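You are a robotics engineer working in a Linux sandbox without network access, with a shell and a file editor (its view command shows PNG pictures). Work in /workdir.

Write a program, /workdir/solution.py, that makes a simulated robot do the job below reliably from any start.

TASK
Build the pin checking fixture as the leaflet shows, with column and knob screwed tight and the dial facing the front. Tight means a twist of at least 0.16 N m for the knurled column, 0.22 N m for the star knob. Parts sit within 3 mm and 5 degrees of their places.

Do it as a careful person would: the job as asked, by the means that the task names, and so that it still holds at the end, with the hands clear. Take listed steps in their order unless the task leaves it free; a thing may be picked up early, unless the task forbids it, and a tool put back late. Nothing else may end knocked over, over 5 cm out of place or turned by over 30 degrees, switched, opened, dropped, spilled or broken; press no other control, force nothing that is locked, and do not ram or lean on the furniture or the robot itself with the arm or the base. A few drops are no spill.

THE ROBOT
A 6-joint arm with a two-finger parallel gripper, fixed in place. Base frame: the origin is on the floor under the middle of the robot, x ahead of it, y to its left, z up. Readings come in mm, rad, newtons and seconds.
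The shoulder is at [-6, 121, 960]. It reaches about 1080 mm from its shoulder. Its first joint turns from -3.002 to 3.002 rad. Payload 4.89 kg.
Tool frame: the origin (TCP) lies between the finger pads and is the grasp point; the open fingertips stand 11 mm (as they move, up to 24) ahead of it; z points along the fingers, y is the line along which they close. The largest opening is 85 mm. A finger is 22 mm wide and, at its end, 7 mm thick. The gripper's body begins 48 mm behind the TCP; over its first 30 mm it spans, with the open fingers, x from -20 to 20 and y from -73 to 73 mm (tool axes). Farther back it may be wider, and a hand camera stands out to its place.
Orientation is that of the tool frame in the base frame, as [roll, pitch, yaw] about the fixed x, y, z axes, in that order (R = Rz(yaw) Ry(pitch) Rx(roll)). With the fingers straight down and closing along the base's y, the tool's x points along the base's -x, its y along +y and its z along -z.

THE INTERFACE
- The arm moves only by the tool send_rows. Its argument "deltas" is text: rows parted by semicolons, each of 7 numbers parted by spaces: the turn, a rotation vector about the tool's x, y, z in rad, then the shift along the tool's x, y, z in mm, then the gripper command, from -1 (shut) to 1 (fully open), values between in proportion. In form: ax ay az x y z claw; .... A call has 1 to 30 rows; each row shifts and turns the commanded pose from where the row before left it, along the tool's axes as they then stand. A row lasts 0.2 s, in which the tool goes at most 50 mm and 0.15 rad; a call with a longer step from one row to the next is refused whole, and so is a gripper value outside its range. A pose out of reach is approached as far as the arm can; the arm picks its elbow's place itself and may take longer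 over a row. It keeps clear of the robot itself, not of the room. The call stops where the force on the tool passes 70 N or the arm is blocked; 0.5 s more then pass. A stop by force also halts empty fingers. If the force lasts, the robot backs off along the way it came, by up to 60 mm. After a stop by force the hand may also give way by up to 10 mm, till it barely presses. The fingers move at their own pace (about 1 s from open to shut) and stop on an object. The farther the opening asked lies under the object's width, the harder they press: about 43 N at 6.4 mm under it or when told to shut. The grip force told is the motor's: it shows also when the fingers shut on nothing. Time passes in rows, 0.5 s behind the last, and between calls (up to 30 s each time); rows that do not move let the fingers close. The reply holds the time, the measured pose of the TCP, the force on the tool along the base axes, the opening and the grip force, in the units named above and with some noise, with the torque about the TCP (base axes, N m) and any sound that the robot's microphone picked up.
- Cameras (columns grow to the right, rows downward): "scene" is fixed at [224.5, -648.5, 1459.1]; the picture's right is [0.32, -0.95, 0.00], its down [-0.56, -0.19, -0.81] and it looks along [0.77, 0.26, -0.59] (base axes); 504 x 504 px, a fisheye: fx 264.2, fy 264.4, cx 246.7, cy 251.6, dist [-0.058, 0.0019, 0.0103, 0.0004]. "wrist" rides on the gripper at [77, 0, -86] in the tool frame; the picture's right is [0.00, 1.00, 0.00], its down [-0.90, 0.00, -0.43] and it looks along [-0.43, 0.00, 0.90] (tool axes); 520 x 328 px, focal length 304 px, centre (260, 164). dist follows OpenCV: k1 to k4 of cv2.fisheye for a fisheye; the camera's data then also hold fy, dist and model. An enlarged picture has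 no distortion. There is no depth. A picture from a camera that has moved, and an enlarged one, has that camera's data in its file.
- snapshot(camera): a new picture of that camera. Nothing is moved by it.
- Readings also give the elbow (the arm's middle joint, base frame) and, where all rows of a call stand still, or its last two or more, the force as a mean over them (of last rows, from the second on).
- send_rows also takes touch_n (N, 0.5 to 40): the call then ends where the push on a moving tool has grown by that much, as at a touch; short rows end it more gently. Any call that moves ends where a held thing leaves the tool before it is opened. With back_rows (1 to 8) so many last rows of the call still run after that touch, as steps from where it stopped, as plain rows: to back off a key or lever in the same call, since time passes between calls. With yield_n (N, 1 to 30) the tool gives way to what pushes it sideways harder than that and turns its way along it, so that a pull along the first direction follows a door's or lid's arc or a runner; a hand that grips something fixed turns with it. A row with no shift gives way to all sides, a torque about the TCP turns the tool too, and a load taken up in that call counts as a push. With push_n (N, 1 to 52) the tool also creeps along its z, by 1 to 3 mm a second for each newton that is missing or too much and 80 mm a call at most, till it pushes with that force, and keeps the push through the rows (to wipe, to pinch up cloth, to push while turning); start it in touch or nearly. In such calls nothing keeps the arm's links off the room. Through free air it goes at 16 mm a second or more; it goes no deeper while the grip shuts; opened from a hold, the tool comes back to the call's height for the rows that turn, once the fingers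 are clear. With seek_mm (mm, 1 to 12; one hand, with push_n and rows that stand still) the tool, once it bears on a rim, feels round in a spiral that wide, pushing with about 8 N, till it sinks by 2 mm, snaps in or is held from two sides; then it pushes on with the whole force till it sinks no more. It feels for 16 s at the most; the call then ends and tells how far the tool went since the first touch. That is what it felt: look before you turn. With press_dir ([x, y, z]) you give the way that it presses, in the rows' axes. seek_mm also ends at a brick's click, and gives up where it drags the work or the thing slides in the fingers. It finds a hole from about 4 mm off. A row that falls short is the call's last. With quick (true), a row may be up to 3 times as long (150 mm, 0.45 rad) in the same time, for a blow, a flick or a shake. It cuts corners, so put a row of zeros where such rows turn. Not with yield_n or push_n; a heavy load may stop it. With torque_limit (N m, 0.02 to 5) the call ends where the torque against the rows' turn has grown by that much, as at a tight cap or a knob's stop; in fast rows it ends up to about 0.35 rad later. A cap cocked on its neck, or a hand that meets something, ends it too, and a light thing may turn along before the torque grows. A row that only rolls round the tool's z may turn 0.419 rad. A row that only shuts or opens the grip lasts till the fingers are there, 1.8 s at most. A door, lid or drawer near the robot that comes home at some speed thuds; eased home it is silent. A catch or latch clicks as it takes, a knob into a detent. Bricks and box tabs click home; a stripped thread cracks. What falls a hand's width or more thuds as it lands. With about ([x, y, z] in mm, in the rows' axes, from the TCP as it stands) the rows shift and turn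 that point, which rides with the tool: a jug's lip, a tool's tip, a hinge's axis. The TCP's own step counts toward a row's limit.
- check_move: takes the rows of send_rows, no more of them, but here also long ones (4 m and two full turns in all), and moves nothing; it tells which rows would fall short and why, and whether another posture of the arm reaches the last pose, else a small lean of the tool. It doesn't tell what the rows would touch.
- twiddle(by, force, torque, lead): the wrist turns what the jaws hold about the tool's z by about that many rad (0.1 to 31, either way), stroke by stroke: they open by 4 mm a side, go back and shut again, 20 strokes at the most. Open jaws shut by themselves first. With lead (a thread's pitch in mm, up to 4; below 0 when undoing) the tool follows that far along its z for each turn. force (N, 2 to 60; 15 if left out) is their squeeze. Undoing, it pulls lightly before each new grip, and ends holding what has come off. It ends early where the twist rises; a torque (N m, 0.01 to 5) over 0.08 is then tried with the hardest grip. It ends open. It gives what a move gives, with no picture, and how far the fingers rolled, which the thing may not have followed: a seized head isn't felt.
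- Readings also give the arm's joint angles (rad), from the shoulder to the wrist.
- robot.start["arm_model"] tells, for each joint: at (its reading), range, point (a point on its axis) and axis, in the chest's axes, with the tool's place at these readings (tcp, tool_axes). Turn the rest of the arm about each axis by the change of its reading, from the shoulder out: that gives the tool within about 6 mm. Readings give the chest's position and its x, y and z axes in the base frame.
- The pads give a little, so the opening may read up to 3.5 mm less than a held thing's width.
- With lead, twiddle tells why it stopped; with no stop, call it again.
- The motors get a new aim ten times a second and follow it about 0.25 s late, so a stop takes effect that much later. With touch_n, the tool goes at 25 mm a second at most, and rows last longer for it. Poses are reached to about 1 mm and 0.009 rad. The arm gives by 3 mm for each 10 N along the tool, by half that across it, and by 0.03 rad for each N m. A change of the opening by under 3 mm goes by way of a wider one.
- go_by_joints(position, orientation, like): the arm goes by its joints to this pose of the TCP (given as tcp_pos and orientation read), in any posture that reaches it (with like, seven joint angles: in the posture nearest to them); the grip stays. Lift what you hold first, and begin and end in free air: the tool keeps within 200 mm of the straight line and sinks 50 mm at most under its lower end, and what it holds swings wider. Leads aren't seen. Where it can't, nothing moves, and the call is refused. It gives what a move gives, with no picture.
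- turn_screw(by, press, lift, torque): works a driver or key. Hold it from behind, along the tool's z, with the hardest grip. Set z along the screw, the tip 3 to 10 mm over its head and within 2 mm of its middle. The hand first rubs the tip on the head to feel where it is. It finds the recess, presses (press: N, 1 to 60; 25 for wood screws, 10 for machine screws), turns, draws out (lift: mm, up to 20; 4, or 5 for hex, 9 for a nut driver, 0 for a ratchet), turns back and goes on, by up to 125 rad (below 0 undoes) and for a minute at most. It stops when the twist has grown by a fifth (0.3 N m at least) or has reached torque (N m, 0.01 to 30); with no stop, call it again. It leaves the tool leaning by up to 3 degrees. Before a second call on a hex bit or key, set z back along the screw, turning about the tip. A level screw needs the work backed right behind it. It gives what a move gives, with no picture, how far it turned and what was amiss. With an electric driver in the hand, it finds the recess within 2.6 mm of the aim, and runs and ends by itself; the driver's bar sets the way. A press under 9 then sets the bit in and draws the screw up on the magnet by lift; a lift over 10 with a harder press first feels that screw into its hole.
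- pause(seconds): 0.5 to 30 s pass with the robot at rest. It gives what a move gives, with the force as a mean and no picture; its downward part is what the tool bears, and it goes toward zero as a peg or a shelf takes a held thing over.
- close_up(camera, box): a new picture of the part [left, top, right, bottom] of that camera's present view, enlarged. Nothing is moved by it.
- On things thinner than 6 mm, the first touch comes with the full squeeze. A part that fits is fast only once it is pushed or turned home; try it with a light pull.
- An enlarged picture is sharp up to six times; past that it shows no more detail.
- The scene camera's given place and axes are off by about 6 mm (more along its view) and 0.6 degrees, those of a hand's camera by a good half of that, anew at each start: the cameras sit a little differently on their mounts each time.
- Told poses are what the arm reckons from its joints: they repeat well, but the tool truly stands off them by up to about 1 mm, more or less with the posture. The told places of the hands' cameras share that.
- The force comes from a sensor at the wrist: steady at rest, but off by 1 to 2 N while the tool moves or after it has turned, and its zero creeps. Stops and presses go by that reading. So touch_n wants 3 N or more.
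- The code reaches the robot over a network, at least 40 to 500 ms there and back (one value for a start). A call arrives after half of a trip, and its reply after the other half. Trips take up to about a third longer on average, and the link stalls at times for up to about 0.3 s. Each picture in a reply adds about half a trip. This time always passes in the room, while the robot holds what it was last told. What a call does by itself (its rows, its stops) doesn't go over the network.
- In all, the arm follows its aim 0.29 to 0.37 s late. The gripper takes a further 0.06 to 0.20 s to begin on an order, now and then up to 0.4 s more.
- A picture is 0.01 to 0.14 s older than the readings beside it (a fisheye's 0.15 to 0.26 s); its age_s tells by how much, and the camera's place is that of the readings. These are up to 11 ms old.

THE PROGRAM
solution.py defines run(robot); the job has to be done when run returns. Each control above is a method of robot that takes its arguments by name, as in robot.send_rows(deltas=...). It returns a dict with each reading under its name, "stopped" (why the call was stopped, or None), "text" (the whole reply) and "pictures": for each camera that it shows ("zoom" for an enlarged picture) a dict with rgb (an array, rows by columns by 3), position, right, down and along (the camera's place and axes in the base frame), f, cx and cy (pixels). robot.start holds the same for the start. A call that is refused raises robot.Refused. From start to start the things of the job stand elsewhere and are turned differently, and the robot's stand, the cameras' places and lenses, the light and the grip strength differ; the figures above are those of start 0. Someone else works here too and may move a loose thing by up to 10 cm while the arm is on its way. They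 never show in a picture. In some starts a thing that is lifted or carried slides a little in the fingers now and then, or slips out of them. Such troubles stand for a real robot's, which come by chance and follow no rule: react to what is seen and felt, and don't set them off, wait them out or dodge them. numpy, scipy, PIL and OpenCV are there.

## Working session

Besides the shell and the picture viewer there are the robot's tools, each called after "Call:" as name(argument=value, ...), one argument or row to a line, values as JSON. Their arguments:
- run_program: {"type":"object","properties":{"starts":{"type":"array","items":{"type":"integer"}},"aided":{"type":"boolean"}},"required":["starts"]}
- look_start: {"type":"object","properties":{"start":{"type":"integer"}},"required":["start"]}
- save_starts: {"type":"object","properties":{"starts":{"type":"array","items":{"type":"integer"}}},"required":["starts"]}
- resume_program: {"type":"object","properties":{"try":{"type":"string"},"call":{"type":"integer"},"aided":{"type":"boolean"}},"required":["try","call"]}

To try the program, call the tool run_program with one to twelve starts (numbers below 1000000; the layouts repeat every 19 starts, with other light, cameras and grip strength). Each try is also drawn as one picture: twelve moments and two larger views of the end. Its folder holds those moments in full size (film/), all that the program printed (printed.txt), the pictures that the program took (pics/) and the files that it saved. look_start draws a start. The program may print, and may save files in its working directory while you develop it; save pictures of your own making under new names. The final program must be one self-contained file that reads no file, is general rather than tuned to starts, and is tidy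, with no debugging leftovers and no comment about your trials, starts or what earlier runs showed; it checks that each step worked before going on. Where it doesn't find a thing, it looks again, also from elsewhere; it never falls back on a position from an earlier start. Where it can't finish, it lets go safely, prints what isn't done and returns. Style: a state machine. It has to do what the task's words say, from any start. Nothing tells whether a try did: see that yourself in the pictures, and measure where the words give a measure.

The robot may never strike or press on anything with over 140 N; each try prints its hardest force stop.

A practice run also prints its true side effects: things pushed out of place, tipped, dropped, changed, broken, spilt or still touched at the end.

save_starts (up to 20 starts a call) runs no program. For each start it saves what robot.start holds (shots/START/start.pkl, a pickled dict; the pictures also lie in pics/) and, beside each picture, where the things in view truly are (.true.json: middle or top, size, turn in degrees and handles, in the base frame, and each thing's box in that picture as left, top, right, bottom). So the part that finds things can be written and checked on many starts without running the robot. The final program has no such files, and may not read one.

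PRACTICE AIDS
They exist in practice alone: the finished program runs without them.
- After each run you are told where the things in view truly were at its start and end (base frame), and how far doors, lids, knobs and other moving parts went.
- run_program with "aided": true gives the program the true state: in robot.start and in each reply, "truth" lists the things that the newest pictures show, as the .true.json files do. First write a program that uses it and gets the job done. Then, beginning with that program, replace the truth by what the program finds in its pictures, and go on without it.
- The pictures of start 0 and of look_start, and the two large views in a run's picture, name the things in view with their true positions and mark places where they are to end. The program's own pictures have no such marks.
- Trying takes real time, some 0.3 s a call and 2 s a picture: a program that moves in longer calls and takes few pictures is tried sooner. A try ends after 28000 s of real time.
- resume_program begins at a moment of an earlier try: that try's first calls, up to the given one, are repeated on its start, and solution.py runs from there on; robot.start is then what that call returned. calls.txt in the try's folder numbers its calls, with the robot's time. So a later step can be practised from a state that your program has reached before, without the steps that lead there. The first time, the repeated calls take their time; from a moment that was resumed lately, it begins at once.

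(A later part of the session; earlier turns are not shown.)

View /workdir/pics/d.png

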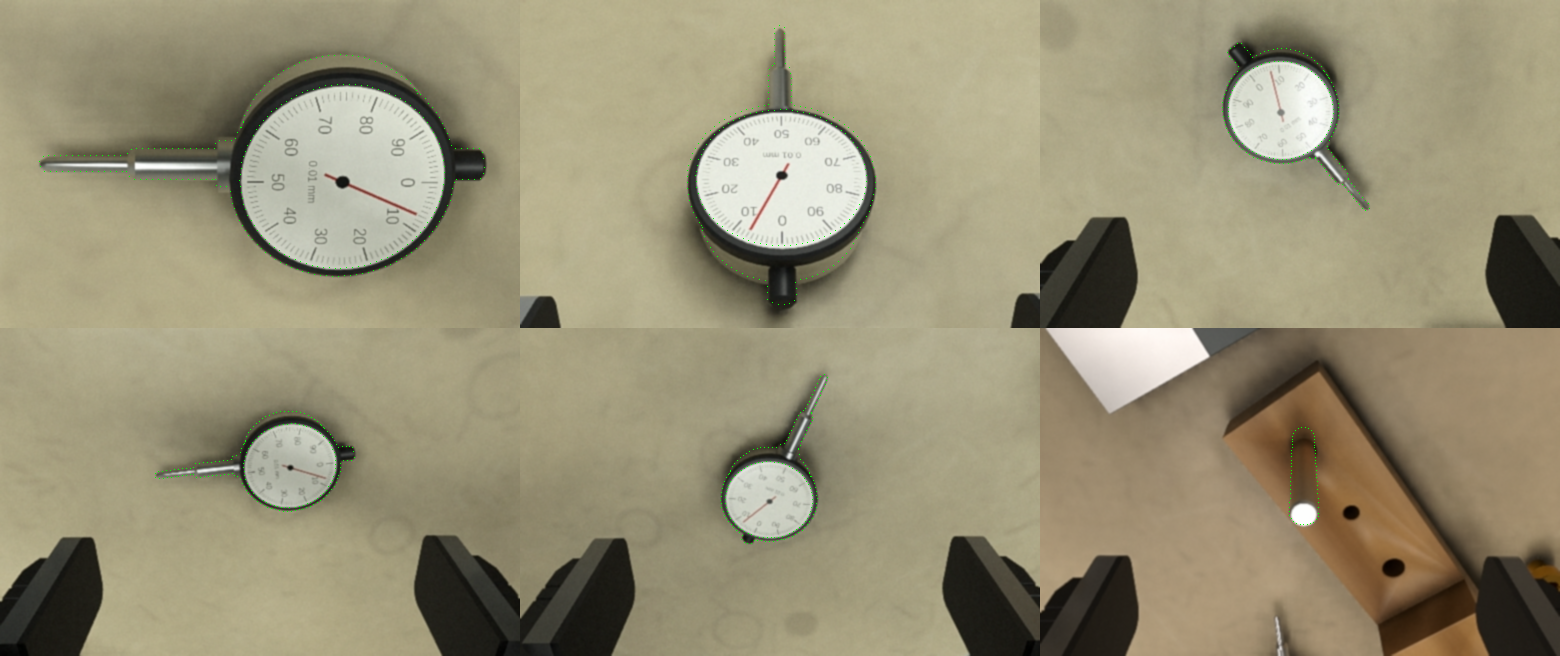

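```bash
cd /workdir && wc -l src/*.py && cat build.sh && cat src/a_geom.py src/b_kinds.py
```

```text
   156 src/a_geom.py
   199 src/b_kinds.py
   440 src/c_vision.py
   337 src/d_world.py
   135 src/e_arm.py
   225 src/f_plan.py
   489 src/g_job.py
  1981 total
#!/bin/bash
# ./build.sh [dev]
cd /workdir
if [ "$1" = dev ]; then cat src/[a-y]_*.py z_dev.py > solution.py; else cat src/[a-y]_*.py | grep -v 'self\.trace(' > solution.py; fi
python -c "import ast;ast.parse(open('solution.py').read())"
import collections
import functools
import itertools
import math
from dataclasses import dataclass, field

import cv2
import numpy as np
from scipy.ndimage import uniform_filter
from scipy.optimize import least_squares
from scipy.spatial import ConvexHull
from scipy.spatial.transform import Rotation

BENCH = 740.0
UP = np.array([0.0, 0.0, 1.0])
DEGREE = math.pi / 180
QUARTER = math.pi / 2


# ---------------------------------------------------------------- poses and shapes (mm, rad)

def shift(x=0.0, y=0.0, z=0.0):
    pose = np.eye(4)
    pose[:3, 3] = x, y, z
    return pose


def turn(x=0.0, y=0.0, z=0.0):
    """The pose that turns by a rotation vector."""
    pose = np.eye(4)
    pose[:3, :3] = cv2.Rodrigues(np.array([x, y, z], float))[0]
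    return pose


def inverse(pose):
    result = np.eye(4)
    result[:3, :3] = pose[:3, :3].T
    result[:3, 3] = -pose[:3, :3].T @ pose[:3, 3]
    return result


def apply(pose, points):
    return np.asarray(points, float) @ pose[:3, :3].T + pose[:3, 3]


def turn_vector(pose):
    return Rotation.from_matrix(pose[:3, :3]).as_rotvec()


def blend(old, new, weight):
    """A weighted mean of two estimates of a pose; the new one alone if they don't agree."""
    change = inverse(old) @ new
    if norm(change[:3, 3]) > 1.3 or norm(turn_vector(change)) > 0.7 * DEGREE:
        return new
    return old @ shift(*change[:3, 3] * weight) @ turn(*turn_vector(change) * weight)


def heading(pose):
    return math.atan2(pose[1, 0], pose[0, 0])


def wrap(angle):
    return (angle + math.pi) % (2 * math.pi) - math.pi


def norm(vector):
    return float(np.linalg.norm(vector))


def angle_between(a, b):
    return math.acos(np.clip(np.dot(a, b) / norm(a) / norm(b), -1, 1))


def all_round(count):
    return [wrap(2 * math.pi * k / count) for k in range(count)]


def circle(radius, x=0.0, y=0.0, z=0.0):
    angles = np.array(all_round(32))
    return np.c_[x + radius * np.cos(angles), y + radius * np.sin(angles), np.full(len(angles), float(z))]


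def rectangle(width, depth, x=0.0, y=0.0, z=0.0):
    return np.array([[x + i * width / 2, y + j * depth / 2, z] for i, j in ((-1, -1), (1, -1), (1, 1), (-1, 1))])


def box(width, depth, bottom, top, x=0.0, y=0.0):
    return np.vstack([rectangle(width, depth, x, y, bottom), rectangle(width, depth, x, y, top)])


def prism(width, profile):
    """A convex (y, z) profile drawn out along x."""
    return np.array([[x, y, z] for x in (-width / 2, width / 2) for y, z in profile], float)


def cylinder(radius, bottom, top, chamfers=(0, 0), x=0.0, y=0.0):
    rings = {(radius - chamfers[0], bottom), (radius, bottom + chamfers[0]),
             (radius, top - chamfers[1]), (radius - chamfers[1], top)}
    return np.vstack([circle(r, x, y, z) for r, z in sorted(rings)])


def skin(piece, spacing):
    """Points about `spacing` apart on the surface of a convex piece."""
    points = [piece]
    for a, b, c in piece[ConvexHull(piece).simplices]:
        steps = math.ceil(max(norm(a - b), norm(b - c), norm(c - a)) / spacing * 1.5)
        i, j = np.triu_indices(steps + 1)
        points.append(a + np.outer(i / steps, b - a) + np.outer((steps - j) / steps, c - a))
    points = np.vstack(points)
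    return points[np.unique(np.round(points / spacing), axis=0, return_index=True)[1]]


class Shape:
    """A union of convex pieces. `loops` are (points, normal) of rims and borders that show on its faces, or
    with no normal, of grooves round it; `studs` are pieces whose outline shows against the others."""

    def __init__(self, pieces, loops=(), studs=()):
        self.groups = [list(pieces)] + [[stud] for stud in studs]
        self.pieces = list(pieces) + list(studs)
        self.loops = list(loops)
        self.points = np.vstack(self.pieces)
        self.low, self.high = self.points.min(0), self.points.max(0)
        self.middle = (self.low + self.high) / 2
        self.radius = np.linalg.norm(self.points - self.middle, axis=1).max()
        bulk = max(self.pieces, key=lambda piece: np.ptp(piece, axis=0).prod())
        self.pivot = (bulk.min(0) + bulk.max(0)) / 2 if len(self.pieces) > 2 else self.middle

    def planes(self):
        return [np.unique(ConvexHull(piece).equations.round(4), axis=0) for piece in self.pieces]

    def cloud(self):
        return np.vstack([skin(piece, np.clip(np.ptp(piece, axis=0).prod() ** (1 / 3) / 6, 3, 10)) for piece in self.pieces])

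    def distance(self, points):
        """A lower bound of each point's distance from the shape; below zero inside."""
        return np.min([(points @ p[:, :3].T + p[:, 3]).max(1) for p in self.planes], axis=0)

    def gap(self, points, enough):
        """The least distance of the points from the shape, or `enough` if it is more than that."""
        near = ((points > self.low - enough) & (points < self.high + enough)).all(1)
        return min(enough, self.distance(points[near]).min()) if near.any() else enough

    def covers(self, points, eye, margin):
        """Which points the shape, grown by the margin, hides from the eye."""
        rays = eye - points
        rays /= np.linalg.norm(rays, axis=1, keepdims=True)
        near = np.linalg.norm(np.cross(self.middle - points, rays), axis=1) < self.radius + margin
        hidden = np.zeros(len(points), bool)
        for planes in self.planes if near.any() else ():
            slope = rays[near] @ planes[:, :3].T + 1e-9
            crossing = (margin - points[near] @ planes[:, :3].T - planes[:, 3]) / slope
            enters = np.where(slope < 0, crossing, 1.5).max(1)
            hidden[near] |= enters < np.where(slope > 0, crossing, np.inf).min(1)
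        return hidden


# ---------------------------------------------------------------- the things of the job

@dataclass
class Grip:
    """A way to hold a part. In each of its frames, y is the closing line and z the usual way in."""
    frames: list
    width: float
    depth: float            # how far the fingertips usually pass a frame's origin
    patch: np.ndarray       # (x, z) points of a frame at which a pad can bear on the part

    def turned(self, pose):
        return Grip([pose @ frame for frame in self.frames], self.width, self.depth, self.patch)


@dataclass(eq=False)
class Kind:
    shape: Shape
    paint: str
    painted: list = None    # the pieces that bear the paint, if not all
    sides: int = 1          # how often it looks the same in a turn about its z; 0 if it is round
    rests: list = field(default_factory=lambda: [np.eye(4)])   # poses on a flat top, the usual one first
    slants: list = ()       # attitudes from which it tips over into the usual one
    reversible: bool = False    # whether it is the same upside down
    doubles: list = ()      # moves after which it looks nearly the same
    grips: list = ()
    entry: float = 0.0      # the way from its first touch at the fixture to its seat
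    drop: float = 0.0       # how far above its seat it is brought, for want of room for the fingers
    torque: tuple = None    # N m that it must be screwed to, and that are aimed at
    lean: float = 20.0      # degrees by which the hand may lean while fitting it
    tolerance: float = 2.3  # mm by which it may sit beside its seat
    mark: tuple = None      # the point at which that is measured, if not its middle


DOWN = turn(y=math.pi)
LAID = turn(x=-QUARTER)


def on_top(*loops):
    return [(loop, UP) for loop in loops]


def resting(shape, attitude):
    return shift(z=-apply(attitude, shape.points)[:, 2].min()) @ attitude


def side_grip(bottom, top, tips, width, headings=all_round(24), breadth=0.0):
    """A grip from above on upright faces that run from bottom to top, with the fingertips at height `tips`."""
    middle = (max(bottom, tips) + min(top, tips + 24)) / 2
    patch = np.array(list(itertools.product(np.linspace(-breadth / 2, breadth / 2, 9 if breadth else 1),
                                            np.linspace(middle - top, middle - bottom, 33))))
    return Grip([shift(z=middle) @ turn(z=angle) @ DOWN for angle in headings], width, middle - tips, patch)


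def loose_part(shape, paint, grips, attitudes, **more):
    return Kind(shape, paint, rests=[resting(shape, a) for a in attitudes], grips=grips, **more)


def make_kinds():
    upright, flipped = np.eye(4), turn(x=math.pi)
    along, across = (0, math.pi), (QUARTER, -QUARTER)

    base = Shape([box(147, 141, 0, 8), box(150, 144, 8, 24)],
                 on_top(circle(6.2, 0, 52, 24), circle(4.25, -32.5, -38, 24), rectangle(150, 0, 0, -12, 24),
                        rectangle(150, 144, z=24),
                        rectangle(13.2, 37, 17, -38, 24), rectangle(13.2, 37, -17, -38, 24)),
                 [cylinder(4, 24, 38, (0, 1), y=20)])
    block = Shape([box(220, 60, 0, 26), box(66, 60, 26, 54, 77)],
                  on_top(circle(4.5, 76, 0, 54), circle(6.5, 10, 0, 26), circle(4.5, -35, 0, 26)))
    cradle = Shape([box(70, 50, 0, 5.5), box(8, 36, 5.5, 20, 18), box(8, 36, 5.5, 20, -18)])
    leaflet = Shape([prism(420, [(-96, 0), (96, 0), (40, 265)])])
    vee = Shape([prism(12, [(0, 0), (s * 18, 0), (s * 18, 26), (s * 7.2, 26), (0, 18.8)]) for s in (-1, 1)])
    stop = Shape([cylinder(4, 0, 12.5, (0.8, 0)), cylinder(7.5, 12.5, 49, (0.5, 1.1))])
    pin = Shape([cylinder(6, -24, 24, (0.8, 0.8))],
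                [(circle(6, z=s * z), None) for s in (-1, 1) for z in (20, 21.1)]
                + [(circle(2.2, z=s * 24), s * UP) for s in (-1, 1)])
    column = Shape([cylinder(13, 0, 30), cylinder(7, 30, 69, (0, 3)), cylinder(4, 69, 86, (0, 1))])
    rod = Shape([cylinder(6, 0, 85, (1, 1))])
    sleeve = Shape([cylinder(12, 0, 20, (0.5, 0.5))])
    arm = Shape([box(27.8, 116.8, 0, 13.8)],
                on_top(circle(6.2, 0, -45, 13.8), circle(7.2, 0, 13.2, 13.8), circle(6.4, 0, 45.3, 13.8)))
    washer = Shape([cylinder(13, 0, 9, (0.4, 0.4))])
    knob = Shape([cylinder(11, 0, 11), cylinder(16.4, 11, 25, (0, 2.6))]
                 + [cylinder(6, 11, 25, (0, 2.6), 13.7 * math.cos(a), 13.7 * math.sin(a)) for a in all_round(6)])
    bush = Shape([cylinder(6, 0, 12, (0.8, 0)), cylinder(10, 12, 22, (0.5, 0.5))])

    facing = turn(x=QUARTER)
    face = apply(facing, cylinder(25.3, 9.9, 10))
    dial = Shape([apply(facing, cylinder(26, -10, 5)), apply(facing, cylinder(28, 5, 10, (0, 0.5))),
                  cylinder(6, -31.5, -25), cylinder(4, -54.5, -25, (1.5, 0)), cylinder(2, -77, -54, (1.2, 0)),
                  cylinder(4, 25, 36.5, (0, 0.5))],
                 [(apply(facing, circle(radius, z=10 * s)), np.array([0, -s, 0])) for radius, s in ((25.3, 1), (26, -1))])
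    by_bezel = side_grip(5, 10, -4.5, 56).turned(facing)
    by_body = side_grip(-5, 10, 0, 52).turned(facing @ flipped)
    by_middle = Grip([turn(z=angle) @ turn(y=QUARTER) for angle in all_round(24)], 12, 5,
                     np.c_[np.linspace(-12, 12, 25), np.zeros(25)])
    by_flats = [side_grip(2, 14, 3, 14, across, 20).turned(shift(0, -10, 7) @ turn(y=side)) for side in across]

    return {
        'base': Kind(base, 'slate', [box(150, 84, 8, 24, y=30)]),
        'block': Kind(block, 'wood'),
        'cradle': Kind(cradle, 'wood', sides=2),
        'leaflet': Kind(leaflet, 'white'),
        'vee': loose_part(vee, 'dark', [side_grip(0, 22, 11, 12, across, 30), side_grip(0, 26, 11, 36, along, 10)],
                          [upright, turn(y=QUARTER), LAID, flipped], entry=6, sides=2, doubles=[shift(z=26) @ flipped]),
        'stop': loose_part(stop, 'yellow', [side_grip(13, 48, 35, 15)], [upright, LAID, flipped], entry=12.5,
                           painted=stop.pieces[1:], sides=0),
        'pin': loose_part(pin, 'steel', [by_middle, side_grip(-23, 23, 8, 12)], [LAID], entry=3, drop=6, sides=0,
                          slants=[turn(x=-QUARTER / 2)], reversible=True, doubles=[shift(z=2.5), shift(z=-2.5)]),
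        'column': loose_part(column, 'steel', [side_grip(0, 30, 17, 26), side_grip(31, 66, 36, 14)],
                             [upright, LAID], entry=14, torque=(0.16, 0.34), lean=1, sides=0),
        'rod': loose_part(rod, 'steel', [side_grip(1, 84, 56, 12)], [upright, LAID], entry=16, sides=0, reversible=True),
        'sleeve': loose_part(sleeve, 'red', [side_grip(0.5, 19.5, 4, 24)], [upright, LAID], entry=56, sides=0,
                             reversible=True),
        'arm': loose_part(arm, 'blue', [side_grip(0, 14, 2.5, 28, across, 40), *by_flats], [upright, turn(y=QUARTER)],
                          entry=36, slants=[turn(y=side / 2) for side in across], reversible=True,
                          doubles=[turn(z=math.pi)], tolerance=2.0, mark=(0, -45, 7)),
        'washer': loose_part(washer, 'dark', [side_grip(0.5, 8.5, 1.5, 26)], [upright, LAID], entry=22, sides=0,
                             reversible=True),
        'knob': loose_part(knob, 'dark', [side_grip(11, 22.5, 10, 35.5, all_round(6), 14),
                                          side_grip(-11, 0, -9, 22).turned(flipped)],
                           [upright, LAID, flipped], entry=13, torque=(0.22, 0.27), lean=1, sides=6,
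                           doubles=[turn(z=20 * DEGREE), turn(z=-20 * DEGREE)]),
        'bush': loose_part(bush, 'yellow', [side_grip(12.5, 21.5, 13.5, 20), side_grip(-12, -1, -10, 12).turned(flipped)],
                           [upright, LAID, flipped], entry=12, sides=0, tolerance=2.9),
        'dial': loose_part(dial, 'white', [by_bezel, by_body], [LAID, facing], entry=45.5, lean=50, painted=[face],
                           doubles=[turn(y=5 * DEGREE), turn(y=-5 * DEGREE)], tolerance=2.9, mark=(0, 0, -35)),
    }


KINDS = make_kinds()


@dataclass(eq=False)
class Thing:
    name: str
    kind: Kind
    seat: np.ndarray = None     # where it belongs, in the frame of the fixture's base
    host: 'Thing' = None        # the part that takes it there, if that has some play of its own
    mouth: tuple = None         # the point of the host at which it goes on or in
    carrier: object = None      # what it rides on: a holder, the base or the arm; None on the bench
    place: np.ndarray = None    # its pose on the carrier; None while that isn't known
    last_rest: np.ndarray = None    # its pose before it was picked up or went missing
    last_seen: np.ndarray = None    # the point at which it went missing
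    false_leads: list = field(default_factory=list)    # points at which a close look didn't find it
    examined: bool = False      # whether it has been looked at from all round where it is

    @property
    def pose(self):
        if self.carrier is None:
            return self.place
        return None if self.carrier.pose is None else self.carrier.pose @ self.place

    @pose.setter
    def pose(self, pose):
        self.place = pose if self.carrier is None else inverse(self.carrier.pose) @ pose

    def put(self, pose, carrier=None):
        if self.pose is not None and (self.carrier is None or isinstance(self.carrier, Thing)):
            self.last_rest = self.pose
        self.carrier, self.examined = carrier, False
        self.pose = pose

    def lose(self):
        self.last_seen = self.middle
        self.put(None)

    def dismiss(self):
        """Gives up what was taken for the thing."""
        self.false_leads.append(self.middle)
        self.last_seen = self.middle if self.last_seen is None else self.last_seen
        self.carrier = self.place = None

    @property
    def body(self):
        return self.kind.shape, self.pose

    @property
    def middle(self):
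        return apply(self.pose, self.kind.shape.middle)


def finger_reach(width):
    """How far the fingertips stand ahead of the TCP at an opening."""
    return np.sqrt(57.5 ** 2 - (width / 2 - 5.5) ** 2) - 33


@functools.lru_cache(maxsize=None)
def hand(width):
    """The gripper at a whole number of mm of opening, in the tool frame: its fingers, their links and its body."""
    y, z = width / 2, finger_reach(width)
    fingers, links = [], []
    for s in (-1, 1):
        fingers += [box(22, 7.5, z - 38, z, y=s * (y + 3.75)), box(16, 14.5, z - 34, z - 6, y=s * (y + 7.25))]
        links += [prism(28, [(s * y, z - 33), (s * (y + 15), z - 31), (s * (y + 33), z - 40), (s * y, z - 50)]),
                  prism(40, [(s * y, z - 42), (s * (y + 33), z - 42), (s * 70, z - 90), (s * 66, -95), (s * 8, -80)])]
    body = [box(40, 60, -80, -48), cylinder(40, -200, -78), box(22, 24, -120, -76, -47), box(38, 28, -116, -76, 83)]
    return Shape(fingers), Shape(links), Shape(body)
```

```bash
cd /workdir && cat src/c_vision.py
```

```text
# ---------------------------------------------------------------- seeing

class Camera:
    """What has been learnt of the wrist camera: how it truly sits on its mount, and how it shows the bench."""

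    def __init__(self, picture, tool):
        self.correction = np.eye(4)
        self.bench_tint = None
        told = shift(*picture['position'])
        told[:3, :3] = Rotation.from_matrix(np.c_[picture['right'], picture['down'], picture['along']]).as_matrix()
        self.mount = inverse(tool) @ told
        self.plain = View(self, picture, tool, OPEN)

    def box_round(self, points, tool):
        """The part of the plain picture, in the same proportions, that holds the points."""
        local = apply(inverse(tool @ self.mount @ self.correction), points)
        pixels = self.plain.centre + self.plain.focal * local[:, :2] / np.maximum(local[:, 2:], 1)
        size = self.plain.size
        low, high = np.clip(pixels.min(0), 0, size), np.clip(pixels.max(0), 0, size)
        half = size / 2 * np.clip(((high - low + 24) / size).max(), 0.2, 1)
        middle = np.clip((low + high) / 2, half, size - half)
        return [*(middle - half).tolist(), *(middle + half).tolist()]

    def learn_tint(self, views):
        """The bench's tint is the commonest one among bright, warm pixels."""
        tints = np.vstack([view.tints[::4, ::4].reshape(-1, 3) for view in views])
        tints = tints[(tints[:, 1] > 0.1) & (tints[:, 1] < 0.34) & (tints[:, 2] > 4.5), :2]
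        centre = np.median(tints, axis=0)
        for reach in (0.06, 0.04, 0.03):
            centre = tints[np.linalg.norm(tints - centre, axis=1) < reach].mean(0)
        self.bench_tint = centre


PAINTS = {   # from log red/green, log green/blue and log brightness, each less the bench's
    'bare': lambda a, b, v: (abs(a) < 0.045) & (b > -0.06) & (b < 0.085) & (v > -0.6),
    'slate': lambda a, b, v: (a < -0.115) & (a > -0.32) & (b > -0.36) & (v > -1.3),
    'wood': lambda a, b, v: (a > 0.06) & (b > 0.05) & (b < 0.62) & (a < b + 0.15),
    'white': lambda a, b, v: (b < -0.08) & (a > -0.14) & (v > -0.05),
    'steel': lambda a, b, v: (b < -0.05) & (a > -0.14) & (b > -0.3),
    'yellow': lambda a, b, v: b > 0.42 + np.maximum(a - 0.15, 0),
    'red': lambda a, b, v: (a > 0.25) & (a > b + 0.2),
    'blue': lambda a, b, v: (b < -0.38) & (a < -0.2),
    'dark': lambda a, b, v: (v < -0.75) & (abs(a + 0.06) < 0.16) & (abs(b + 0.13) < 0.2),
}


class View:
    """A picture of the wrist camera, taken at a pose of the tool and an opening of the fingers."""

    def __init__(self, camera, picture, tool, opening):
        self.camera, self.tool = camera, tool
        self.hand = [(shape, tool) for shape in hand(round(opening))[:2]]
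        self.image = cv2.GaussianBlur(picture['rgb'].astype(np.float32), (0, 0), 0.7)
        self.size = np.array(self.image.shape[1::-1])
        self.focal = picture['f']
        self.centre = np.array([picture['cx'], picture['cy']]) - 0.5

    @property
    def pose(self):
        return self.tool @ self.camera.mount @ self.camera.correction

    @property
    def eye(self):
        return self.pose[:3, 3]

    def tints(self):
        smooth = cv2.GaussianBlur(self.image, (0, 0), 0.8) + 8
        red, green, blue = np.log(smooth).transpose(2, 0, 1)
        return np.dstack([red - green, green - blue, np.log(smooth.mean(2))])

    def paints(self):
        a, b = (self.tints[..., :2] - self.camera.bench_tint).transpose(2, 0, 1)
        brightness = self.tints[..., 2]
        bench = (abs(a) < 0.03) & (abs(b) < 0.04)
        level = np.percentile(brightness[bench], 60) if bench.mean() > 0.03 else np.percentile(brightness, 90)
        return {name: test(a, b, brightness - level) for name, test in PAINTS.items()}

    def detail(self):
        return cv2.morphologyEx(self.tints[..., 2], cv2.MORPH_GRADIENT, np.ones((3, 3))) > 0.16

    def glints(self):
        return self.detail & self.paints['steel']

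    def project(self, points):
        local = apply(inverse(self.pose), points)
        return self.centre + self.focal * local[..., :2] / np.maximum(local[..., 2:], 1)

    def at_height(self, pixels, height):
        """Where the pixels' rays meet a level plane."""
        slopes = (np.asarray(pixels, float) - self.centre) / self.focal
        rays = np.concatenate([slopes, np.ones_like(slopes[..., :1])], -1) @ self.pose[:3, :3].T
        return self.eye + rays * (height - self.eye[2]) / np.minimum(rays[..., 2:], -1e-3)

    def shows(self, pixels, border=3):
        return ((pixels > border) & (pixels < self.size - 1 - border)).all(-1)

    def read(self, layer, pixels):
        columns, rows = np.moveaxis(np.clip(np.round(pixels), 0, self.size - 1).astype(int), -1, 0)
        return layer[rows, columns]

    def hides(self, points, bodies):
        """Which points lie behind the hand or behind one of the bodies."""
        hidden = np.zeros(len(points), bool)
        for margin, group in ((0.6, self.hand), (0.2, bodies)):
            for shape, pose in group:
                local = inverse(pose)
                hidden |= shape.covers(apply(local, points), apply(local, self.eye), margin)
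        return hidden

    def silhouette(self, pieces, pose):
        mask = np.zeros(self.image.shape[:2], np.uint8)
        for piece in pieces:
            corners = cv2.convexHull(np.clip(self.project(apply(pose, piece)), -9999, 9999).astype(np.float32))
            cv2.fillConvexPoly(mask, np.round(corners * 8).astype(np.int32), 1, shift=3)
        return mask.view(bool)

    def covered(self, bodies):
        """The pixels on or just beside any of the bodies."""
        mask = np.zeros(self.image.shape[:2], np.uint8)
        for shape, pose in bodies:
            mask |= self.silhouette(shape.pieces, pose)
        return cv2.dilate(mask, np.ones((7, 7))).view(bool)

    def lines(self, body):
        """The pixels on or just beside the edges of a body."""
        mask = np.zeros(self.image.shape[:2], np.uint8)
        mask[tuple(np.round(self.project(Edges(self, body, [], 0).points)).astype(int).T[::-1])] = 1
        return cv2.dilate(mask, np.ones((7, 7))).view(bool)


def pace(corners, pixels, step):
    """Points every few pixels along a closed line, with the line's normals in the picture."""
    sides = np.roll(pixels, -1, 0) - pixels
    lengths = np.maximum(np.hypot(*sides.T), 1e-6)
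    marks = np.r_[0, np.cumsum(lengths)]
    places = np.arange(step / 2, marks[-1], max(step, marks[-1] / 2000))
    i = np.searchsorted(marks, places) - 1
    share = ((places - marks[i]) / lengths[i])[:, None]
    return corners[i] + share * (np.roll(corners, -1, 0) - corners)[i], sides[i, ::-1] * [1, -1] / lengths[i, None]


def outline(pieces, pose, view, step):
    """Points on the outline of a union of pieces, with outward normals in the picture."""
    hulls = []
    for piece in pieces:
        corners = apply(pose, piece)
        pixels = view.project(corners)
        order = cv2.convexHull(pixels.astype(np.float32), returnPoints=False)[:, 0]
        hulls.append((corners[order], pixels[order]))
    found = []
    for k, hull in enumerate(hulls):
        points, normals = pace(*hull, step)
        beside = view.project(points) + normals
        free = np.ones(len(points), bool)
        for _, pixels in hulls[:k] + hulls[k + 1:]:
            outward = (np.roll(pixels, -1, 0) - pixels)[:, ::-1] * [1, -1]
            free &= (beside @ outward.T > (pixels * outward).sum(1)).any(1)
        found.append((points[free], normals[free]))
    return [np.vstack(column) for column in zip(*found)]


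class Edges:
    """The edges that a body should show in a view, and the picture's contrast across each of them."""

    def __init__(self, view, body, others, reach):
        shape, pose = body
        self.scale = view.focal / norm(apply(pose, shape.middle) - view.eye)
        self.reach = float(np.clip(math.ceil(reach * self.scale), 3, 90))
        step = np.clip(shape.radius * self.scale / 25, 2, 6)
        found = [outline(group, pose, view, step) for group in shape.groups]
        for points, normal in shape.loops:
            corners = apply(pose, points)
            if normal is None or angle_between(view.eye - corners.mean(0), pose[:3, :3] @ normal) < 70 * DEGREE:
                points, normals = pace(corners, view.project(corners), step)
                open_to_view = ~shape.covers(apply(inverse(pose), points), apply(inverse(pose), view.eye), -0.1)
                found.append((points[open_to_view], normals[open_to_view]))
        points, normals = (np.vstack(column) for column in zip(*found))
        seen = view.shows(view.project(points))
        seen[seen] = ~view.hides(points[seen], others)
        self.view, self.share_seen = view, seen.mean() if len(seen) else 0.0
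        self.points, self.normals = points[seen], normals[seen]
        self.offsets = np.arange(-self.reach, self.reach + 0.1, 0.5)

    def contrast(self):
        offsets = np.arange(-self.reach - 1, self.reach + 1.1, 0.5)
        lines = self.view.project(self.points)[:, None] + offsets[:, None] * self.normals[:, None]
        tangents = self.normals[:, None, ::-1] * [1, -1]
        colours = sum(cv2.remap(self.view.image, (lines + k * tangents).astype(np.float32), None, cv2.INTER_LINEAR,
                                borderMode=cv2.BORDER_REPLICATE) for k in (-1.2, 0, 1.2)) / 3
        return np.linalg.norm(colours[:, 4:] - colours[:, :-4], axis=2) / 2

    def peaks(self):
        """The strength, from 0 to 1, of each crest of the contrast; 0 beside the crests."""
        c = self.contrast
        crest = np.pad((c[:, 1:-1] >= c[:, 2:]) & (c[:, 1:-1] > c[:, :-2]), ((0, 0), (1, 1)))
        return crest * np.clip((c - 2) / (c + 3), 0, 1)

    def nearest(self):
        """For each point, the offset in pixels of its likeliest edge, and that edge's strength."""
        k = (self.peaks * np.exp(-(self.offsets / self.reach) ** 2)).argmax(1).clip(1, len(self.offsets) - 2)
        rows = np.arange(len(k))
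        before, peak, after = (self.contrast[rows, k + i] for i in (-1, 0, 1))
        vertex = 0.25 * (before - after) / np.minimum(before - 2 * peak + after, -1e-3)
        return self.offsets[k] + vertex.clip(-0.5, 0.5), self.peaks[rows, k]

    def slopes(self, frame):
        """Pixels across each edge for small shifts along, and turns about, the axes of a frame."""
        camera = self.view.pose
        local = apply(inverse(camera), self.points)
        pull = np.c_[self.normals, -(self.normals * local[:, :2]).sum(1) / local[:, 2]] * self.view.focal / local[:, 2:]
        pull = pull @ camera[:3, :3].T @ frame[:3, :3]
        return np.c_[pull, np.cross(apply(inverse(frame), self.points), pull)]


def edges_of(bodies, views, others, reach):
    edges = [Edges(view, body, list(others) + [b for b in bodies if b is not body], reach)
             for view in views for body in bodies
             if view.shows(view.project(apply(body[1], body[0].middle)), -body[0].radius * view.focal / 150)]
    return [e for e in edges if len(e.points) > 4]


def robust_step(slopes, edges, spread, so_far):
    """The change of the unknowns that best brings the edges onto those of the picture."""
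    offsets, strength = (np.concatenate(column) for column in zip(*(e.nearest() for e in edges)))
    step = np.zeros(len(spread))
    for tolerance in (2, 1.3, 0.9, 0.7):
        weights = strength / (1 + ((slopes @ step - offsets) / tolerance) ** 2) / 8
        stiffness = slopes.T @ (slopes * weights[:, None]) + np.diag(spread ** -2.0)
        step = np.linalg.solve(stiffness, slopes.T @ (weights * offsets) - so_far / spread ** 2)
    return step


def best_jump(slopes, edges, spread):
    """The change, out of a grid over the spread, that brings most edges near an edge of the picture."""
    reach = np.abs(slopes).mean(0) * spread
    counts = np.ceil(reach / 0.7) * (reach > 0.3)
    while np.prod(2 * counts + 1) > 3000:
        counts[counts.argmax()] -= 1
    jumps = np.stack(np.meshgrid(*(np.linspace(-s, s, int(2 * n + 1)) * (n > 0) for s, n in zip(spread, counts))), -1)
    jumps = jumps.reshape(-1, len(spread))
    blur = max(1.0, (reach / np.maximum(counts, 1)).max())
    score, first = np.zeros(len(jumps)), 0
    for e in edges:
        size = 2 * round(blur) + 1
        strength = cv2.blur(cv2.dilate(e.peaks.astype(np.float32), np.ones((1, size))), (size, 1))
        places = np.round((jumps @ slopes[first:first + len(strength)].T + e.reach) * 2).astype(int)
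        score += strength[np.arange(len(strength)), places.clip(0, len(e.offsets) - 1)].sum(1)
        first += len(strength)
    return jumps[(score * (1 - 0.02 * ((jumps / spread) ** 2).sum(1))).argmax()]


@dataclass
class Match:
    pose: np.ndarray
    support: float = 0.0    # the share of its visible edges that the pictures bear out
    seen: float = 0.0       # the largest share of its edges that any of the pictures could show


def support(bodies, views, others):
    edges = edges_of(bodies, views, others, 0)
    if not edges:
        return 0.0, 0.0
    hits = [(abs(offset) < max(1.3, 0.35 * e.scale)) * np.minimum(strength / 0.4, 1)
            for e in edges for offset, strength in [e.nearest()]]
    return float(np.concatenate(hits).mean()), max(e.share_seen for e in edges)


def match(shape, pose, views, others, spread, frame=None, riders=()):
    """Fits a shape to the edges in the views. `spread` bounds the search: shifts along and turns about the axes
    of `frame` (level axes at the shape's pivot, if none is given). `riders` are bodies that move with it."""
    frame = shift(*apply(pose, shape.pivot)) if frame is None else frame
    spread = np.maximum(np.array(spread, float), 1e-5)
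    lever = np.r_[np.ones(3), np.full(3, shape.radius)]
    change = np.zeros(6)

    def moved():
        motion = frame @ shift(*change[:3]) @ turn(*change[3:]) @ inverse(frame)
        return [(s, motion @ p) for s, p in [(shape, pose), *riders]]

    for share in (1, 0.35, 0, 0, 0):
        edges = edges_of(moved(), views, others, max(norm(spread * lever) * share, 0.6))
        if not edges:
            return Match(pose)
        slopes = np.vstack([e.slopes(frame) for e in edges])
        change += best_jump(slopes, edges, spread * share) if share else robust_step(slopes, edges, spread, change)
    return Match(moved()[0][1], *support(moved(), views, others))


def level(distance, degrees=0.0, height=0.0):
    """The spread of a thing that stays level."""
    return distance, distance, height, 0, 0, degrees * DEGREE


def calibrate(camera, thing, views):
    """Finds how the camera truly sits, and with it the thing's pose, from views of it from all round:
    roughly from where each view alone puts the thing, then finely from all edges."""
    spread = np.array([5, 5, 0.05, 0.001, 0.001, 0.05] + [3] * 3 + [0.006] * 3)
    shape, pose, correction = *thing.body, camera.correction
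    marks = [view.project(apply(match(shape, pose, [view], [], level(20, 3, 4)).pose, shape.pieces[0])) for view in views]

    def misses(change):
        thing.pose = pose @ shift(*change[:3]) @ turn(*change[3:6])
        camera.correction = correction @ shift(*change[6:9]) @ turn(*change[9:])
        pixels = [view.project(apply(thing.pose, shape.pieces[0])) for view in views]
        return np.r_[np.subtract(pixels, marks).ravel() / 3, change / spread]

    change = least_squares(misses, np.zeros(12), x_scale=spread, loss='soft_l1').x
    for reach in (3, 2, 1.5, 1, 0, 0):
        misses(change)
        edges = edges_of([thing.body], views, [], reach)
        slopes = np.vstack([np.c_[e.slopes(thing.pose), -e.slopes(e.view.pose)] for e in edges])
        change += robust_step(slopes, edges, spread, change)
    misses(change)
    return support([thing.body], views, [])[0]


def paint_borne_out(kind, pose, views, others):
    """From 0 to 1, how well a kind's paint shows just inside its outline. Steel mirrors its surroundings there,
    so it is known by the glints anywhere on it."""
    painted, enough = [], 0.12 if kind.paint == 'steel' else 0.55
    for view in views:
        if kind.paint == 'steel':
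            painted += list(view.glints[view.silhouette(kind.shape.pieces, pose)])
            continue
        points, normals = outline(kind.painted or kind.shape.pieces, pose, view, 3)
        pixels = view.project(points) - normals * max(2.5, 1.5 * view.focal / norm(pose[:3, 3] - view.eye))
        behind = kind.shape.covers(apply(inverse(pose), points), apply(inverse(pose), view.eye), -0.5)
        painted += list(view.read(view.paints[kind.paint], pixels[view.shows(pixels) & ~behind & ~view.hides(points, others)]))
    return min(1.0, np.mean(painted) / enough) if painted else 1.0


def blobs(mask):
    """The patches of a mask, each with its holes filled."""
    for contour in cv2.findContours(mask.view(np.uint8), cv2.RETR_EXTERNAL, cv2.CHAIN_APPROX_SIMPLE)[0]:
        if cv2.contourArea(contour) > 25:
            yield cv2.drawContours(np.zeros(mask.shape, np.uint8), [contour], 0, 1, -1).view(bool)


def centroid(mask):
    moments = cv2.moments(mask.view(np.uint8))
    return np.array([moments['m10'], moments['m01']]) / max(moments['m00'], 1)


def guesses(kind, rest, height, view, blob, empty):
    """The poses of a kind, resting at a height, that best cover a blob and keep off the empty pixels;
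    with how well each covers it. Where the picture's border cuts the blob, the kind is slid out till both match."""
    pieces = kind.painted or kind.shape.pieces
    corners = apply(rest, np.vstack(pieces))
    middle = (corners.min(0) + corners.max(0)) / 2
    target = view.at_height(centroid(blob), height + middle[2])
    standing = abs(rest[2, 2]) > 0.99
    count = 1 if standing and kind.sides == 0 else 36 // (kind.sides if standing else 1)
    area, cut, found = blob.sum(), blob.sum() > blob[1:-1, 1:-1].sum(), []
    for k in range(count):
        pose = shift(*target) @ turn(z=k * 10 * DEGREE) @ shift(*-middle) @ rest
        mask = view.silhouette(pieces, pose)
        if not 0.2 < area / max(np.count_nonzero(mask), 1) < 3:
            if k > 1 and not found:
                break
            continue
        for _ in range(3 * cut):
            pose = shift(*1.5 * (target - view.at_height(centroid(mask), target[2]))) @ pose
            mask = view.silhouette(pieces, pose)
        overlap = np.count_nonzero(mask & blob) / np.count_nonzero(mask | blob)
        whole = view.silhouette(kind.shape.pieces, pose) if kind.painted else mask
        found.append((overlap - 2 * bool(kind.painted) * (empty & whole).sum() / max(whole.sum(), 1), overlap, pose))
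    return [(overlap, pose) for _, overlap, pose in sorted(found, key=lambda f: -f[0])[:4] if overlap > 0.25]


class Space:
    """Cells of the air over the bench round a point, each with a cost: by about how many mm the views speak
    against a shape's filling it. In it a thing is sought that may lie in any way."""

    UNSEEN, WORST = 2.0, 6.0

    def __init__(self, shape, traces, others, centre, reach):
        """`traces` are pairs of a view and the mask of its pixels that may belong to the shape."""
        self.shape, self.step = shape, max(reach / 55, 1.2)
        self.low = np.r_[centre[:2] - reach, max(BENCH - 6, centre[2] - reach)]
        high = np.r_[centre[:2] + reach, min(BENCH + 170, centre[2] + reach)]
        self.points = np.stack(np.meshgrid(*map(np.arange, self.low, high, [self.step] * 3), indexing='ij'), -1)
        self.costs = np.mean([self.dissent(view, mask, others, view.focal / norm(centre - view.eye))
                              for view, mask in traces], 0)
        self.costs[self.points[..., 2] < BENCH - 1] = self.WORST
        for other, pose in others:
            corners = apply(pose, other.points)
            near = ((self.points > corners.min(0)) & (self.points < corners.max(0))).all(-1)
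            self.costs[near] += self.WORST * (other.distance(apply(inverse(pose), self.points[near])) < -1)
        self.random = np.random.default_rng(0)

    def dissent(self, view, mask, others, scale):
        """Each cell's distance, in a view, from the patches of a mask that aren't too large."""
        hidden = view.covered(view.hand + [body for body in others if not 60 < body[0].radius < 150])
        beside = np.ones(mask.shape, np.uint8)
        for blob in blobs(mask):
            beside[blob] = blob.sum() > 6 * (self.shape.radius * scale) ** 2
        costs = np.minimum(cv2.distanceTransform(beside, cv2.DIST_L2, 3), self.WORST * scale) / scale
        costs[hidden] = np.minimum(costs[hidden], self.UNSEEN)
        pixels = view.project(self.points)
        return np.where(view.shows(pixels), view.read(costs, pixels), self.UNSEEN + 1)

    def leads(self):
        """The likeliest points, apart from each other, to lie inside the thing."""
        costs = uniform_filter(self.costs, max(3, round(9 / self.step)))
        for _ in range(5):
            if costs.min() > self.UNSEEN - 0.2:
                break
            point = self.points[np.unravel_index(costs.argmin(), costs.shape)]
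            costs[np.linalg.norm(self.points - point, axis=-1) < self.shape.radius + 10] = self.WORST
            yield point

    def poses(self, point):
        """The best few poses, unlike each other, that a swarm of random ones round a point settles in."""
        shape, random, swarm = self.shape, self.random, 300
        marks = random.choice(shape.cloud, 150) - shape.middle
        spots = point + random.normal(0, shape.radius / 3, (swarm, 3))
        turns, costs = Rotation.from_quat(random.normal(size=(swarm, 4))).as_matrix(), np.full(swarm, math.inf)
        for size in np.geomspace(0.4, 0.02, 120):
            new_spots = spots + random.normal(0, size * shape.radius / 2, (swarm, 3))
            new_turns = Rotation.from_rotvec(random.normal(0, size, (swarm, 3))).as_matrix() @ turns
            cells = np.round((marks @ new_turns.transpose(0, 2, 1) + new_spots[:, None] - self.low) / self.step)
            new_costs = self.costs[tuple(np.clip(cells, 0, np.array(self.costs.shape) - 1).astype(int).T)].mean(0)
            better = new_costs < costs
            spots[better], turns[better], costs[better] = new_spots[better], new_turns[better], new_costs[better]
        found = []
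        for k in np.argsort(costs)[:60]:
            pose = shift(*spots[k])
            pose[:3, :3] = turns[k]
            if len(found) < 6 and costs[k] < min(costs.min() + 0.8, self.UNSEEN + 0.5) and all(
                    shape.distance(apply(inverse(other) @ pose, marks)).max() > 2.5 for other in found):
                found.append(pose @ shift(*-shape.middle))
        return found
```

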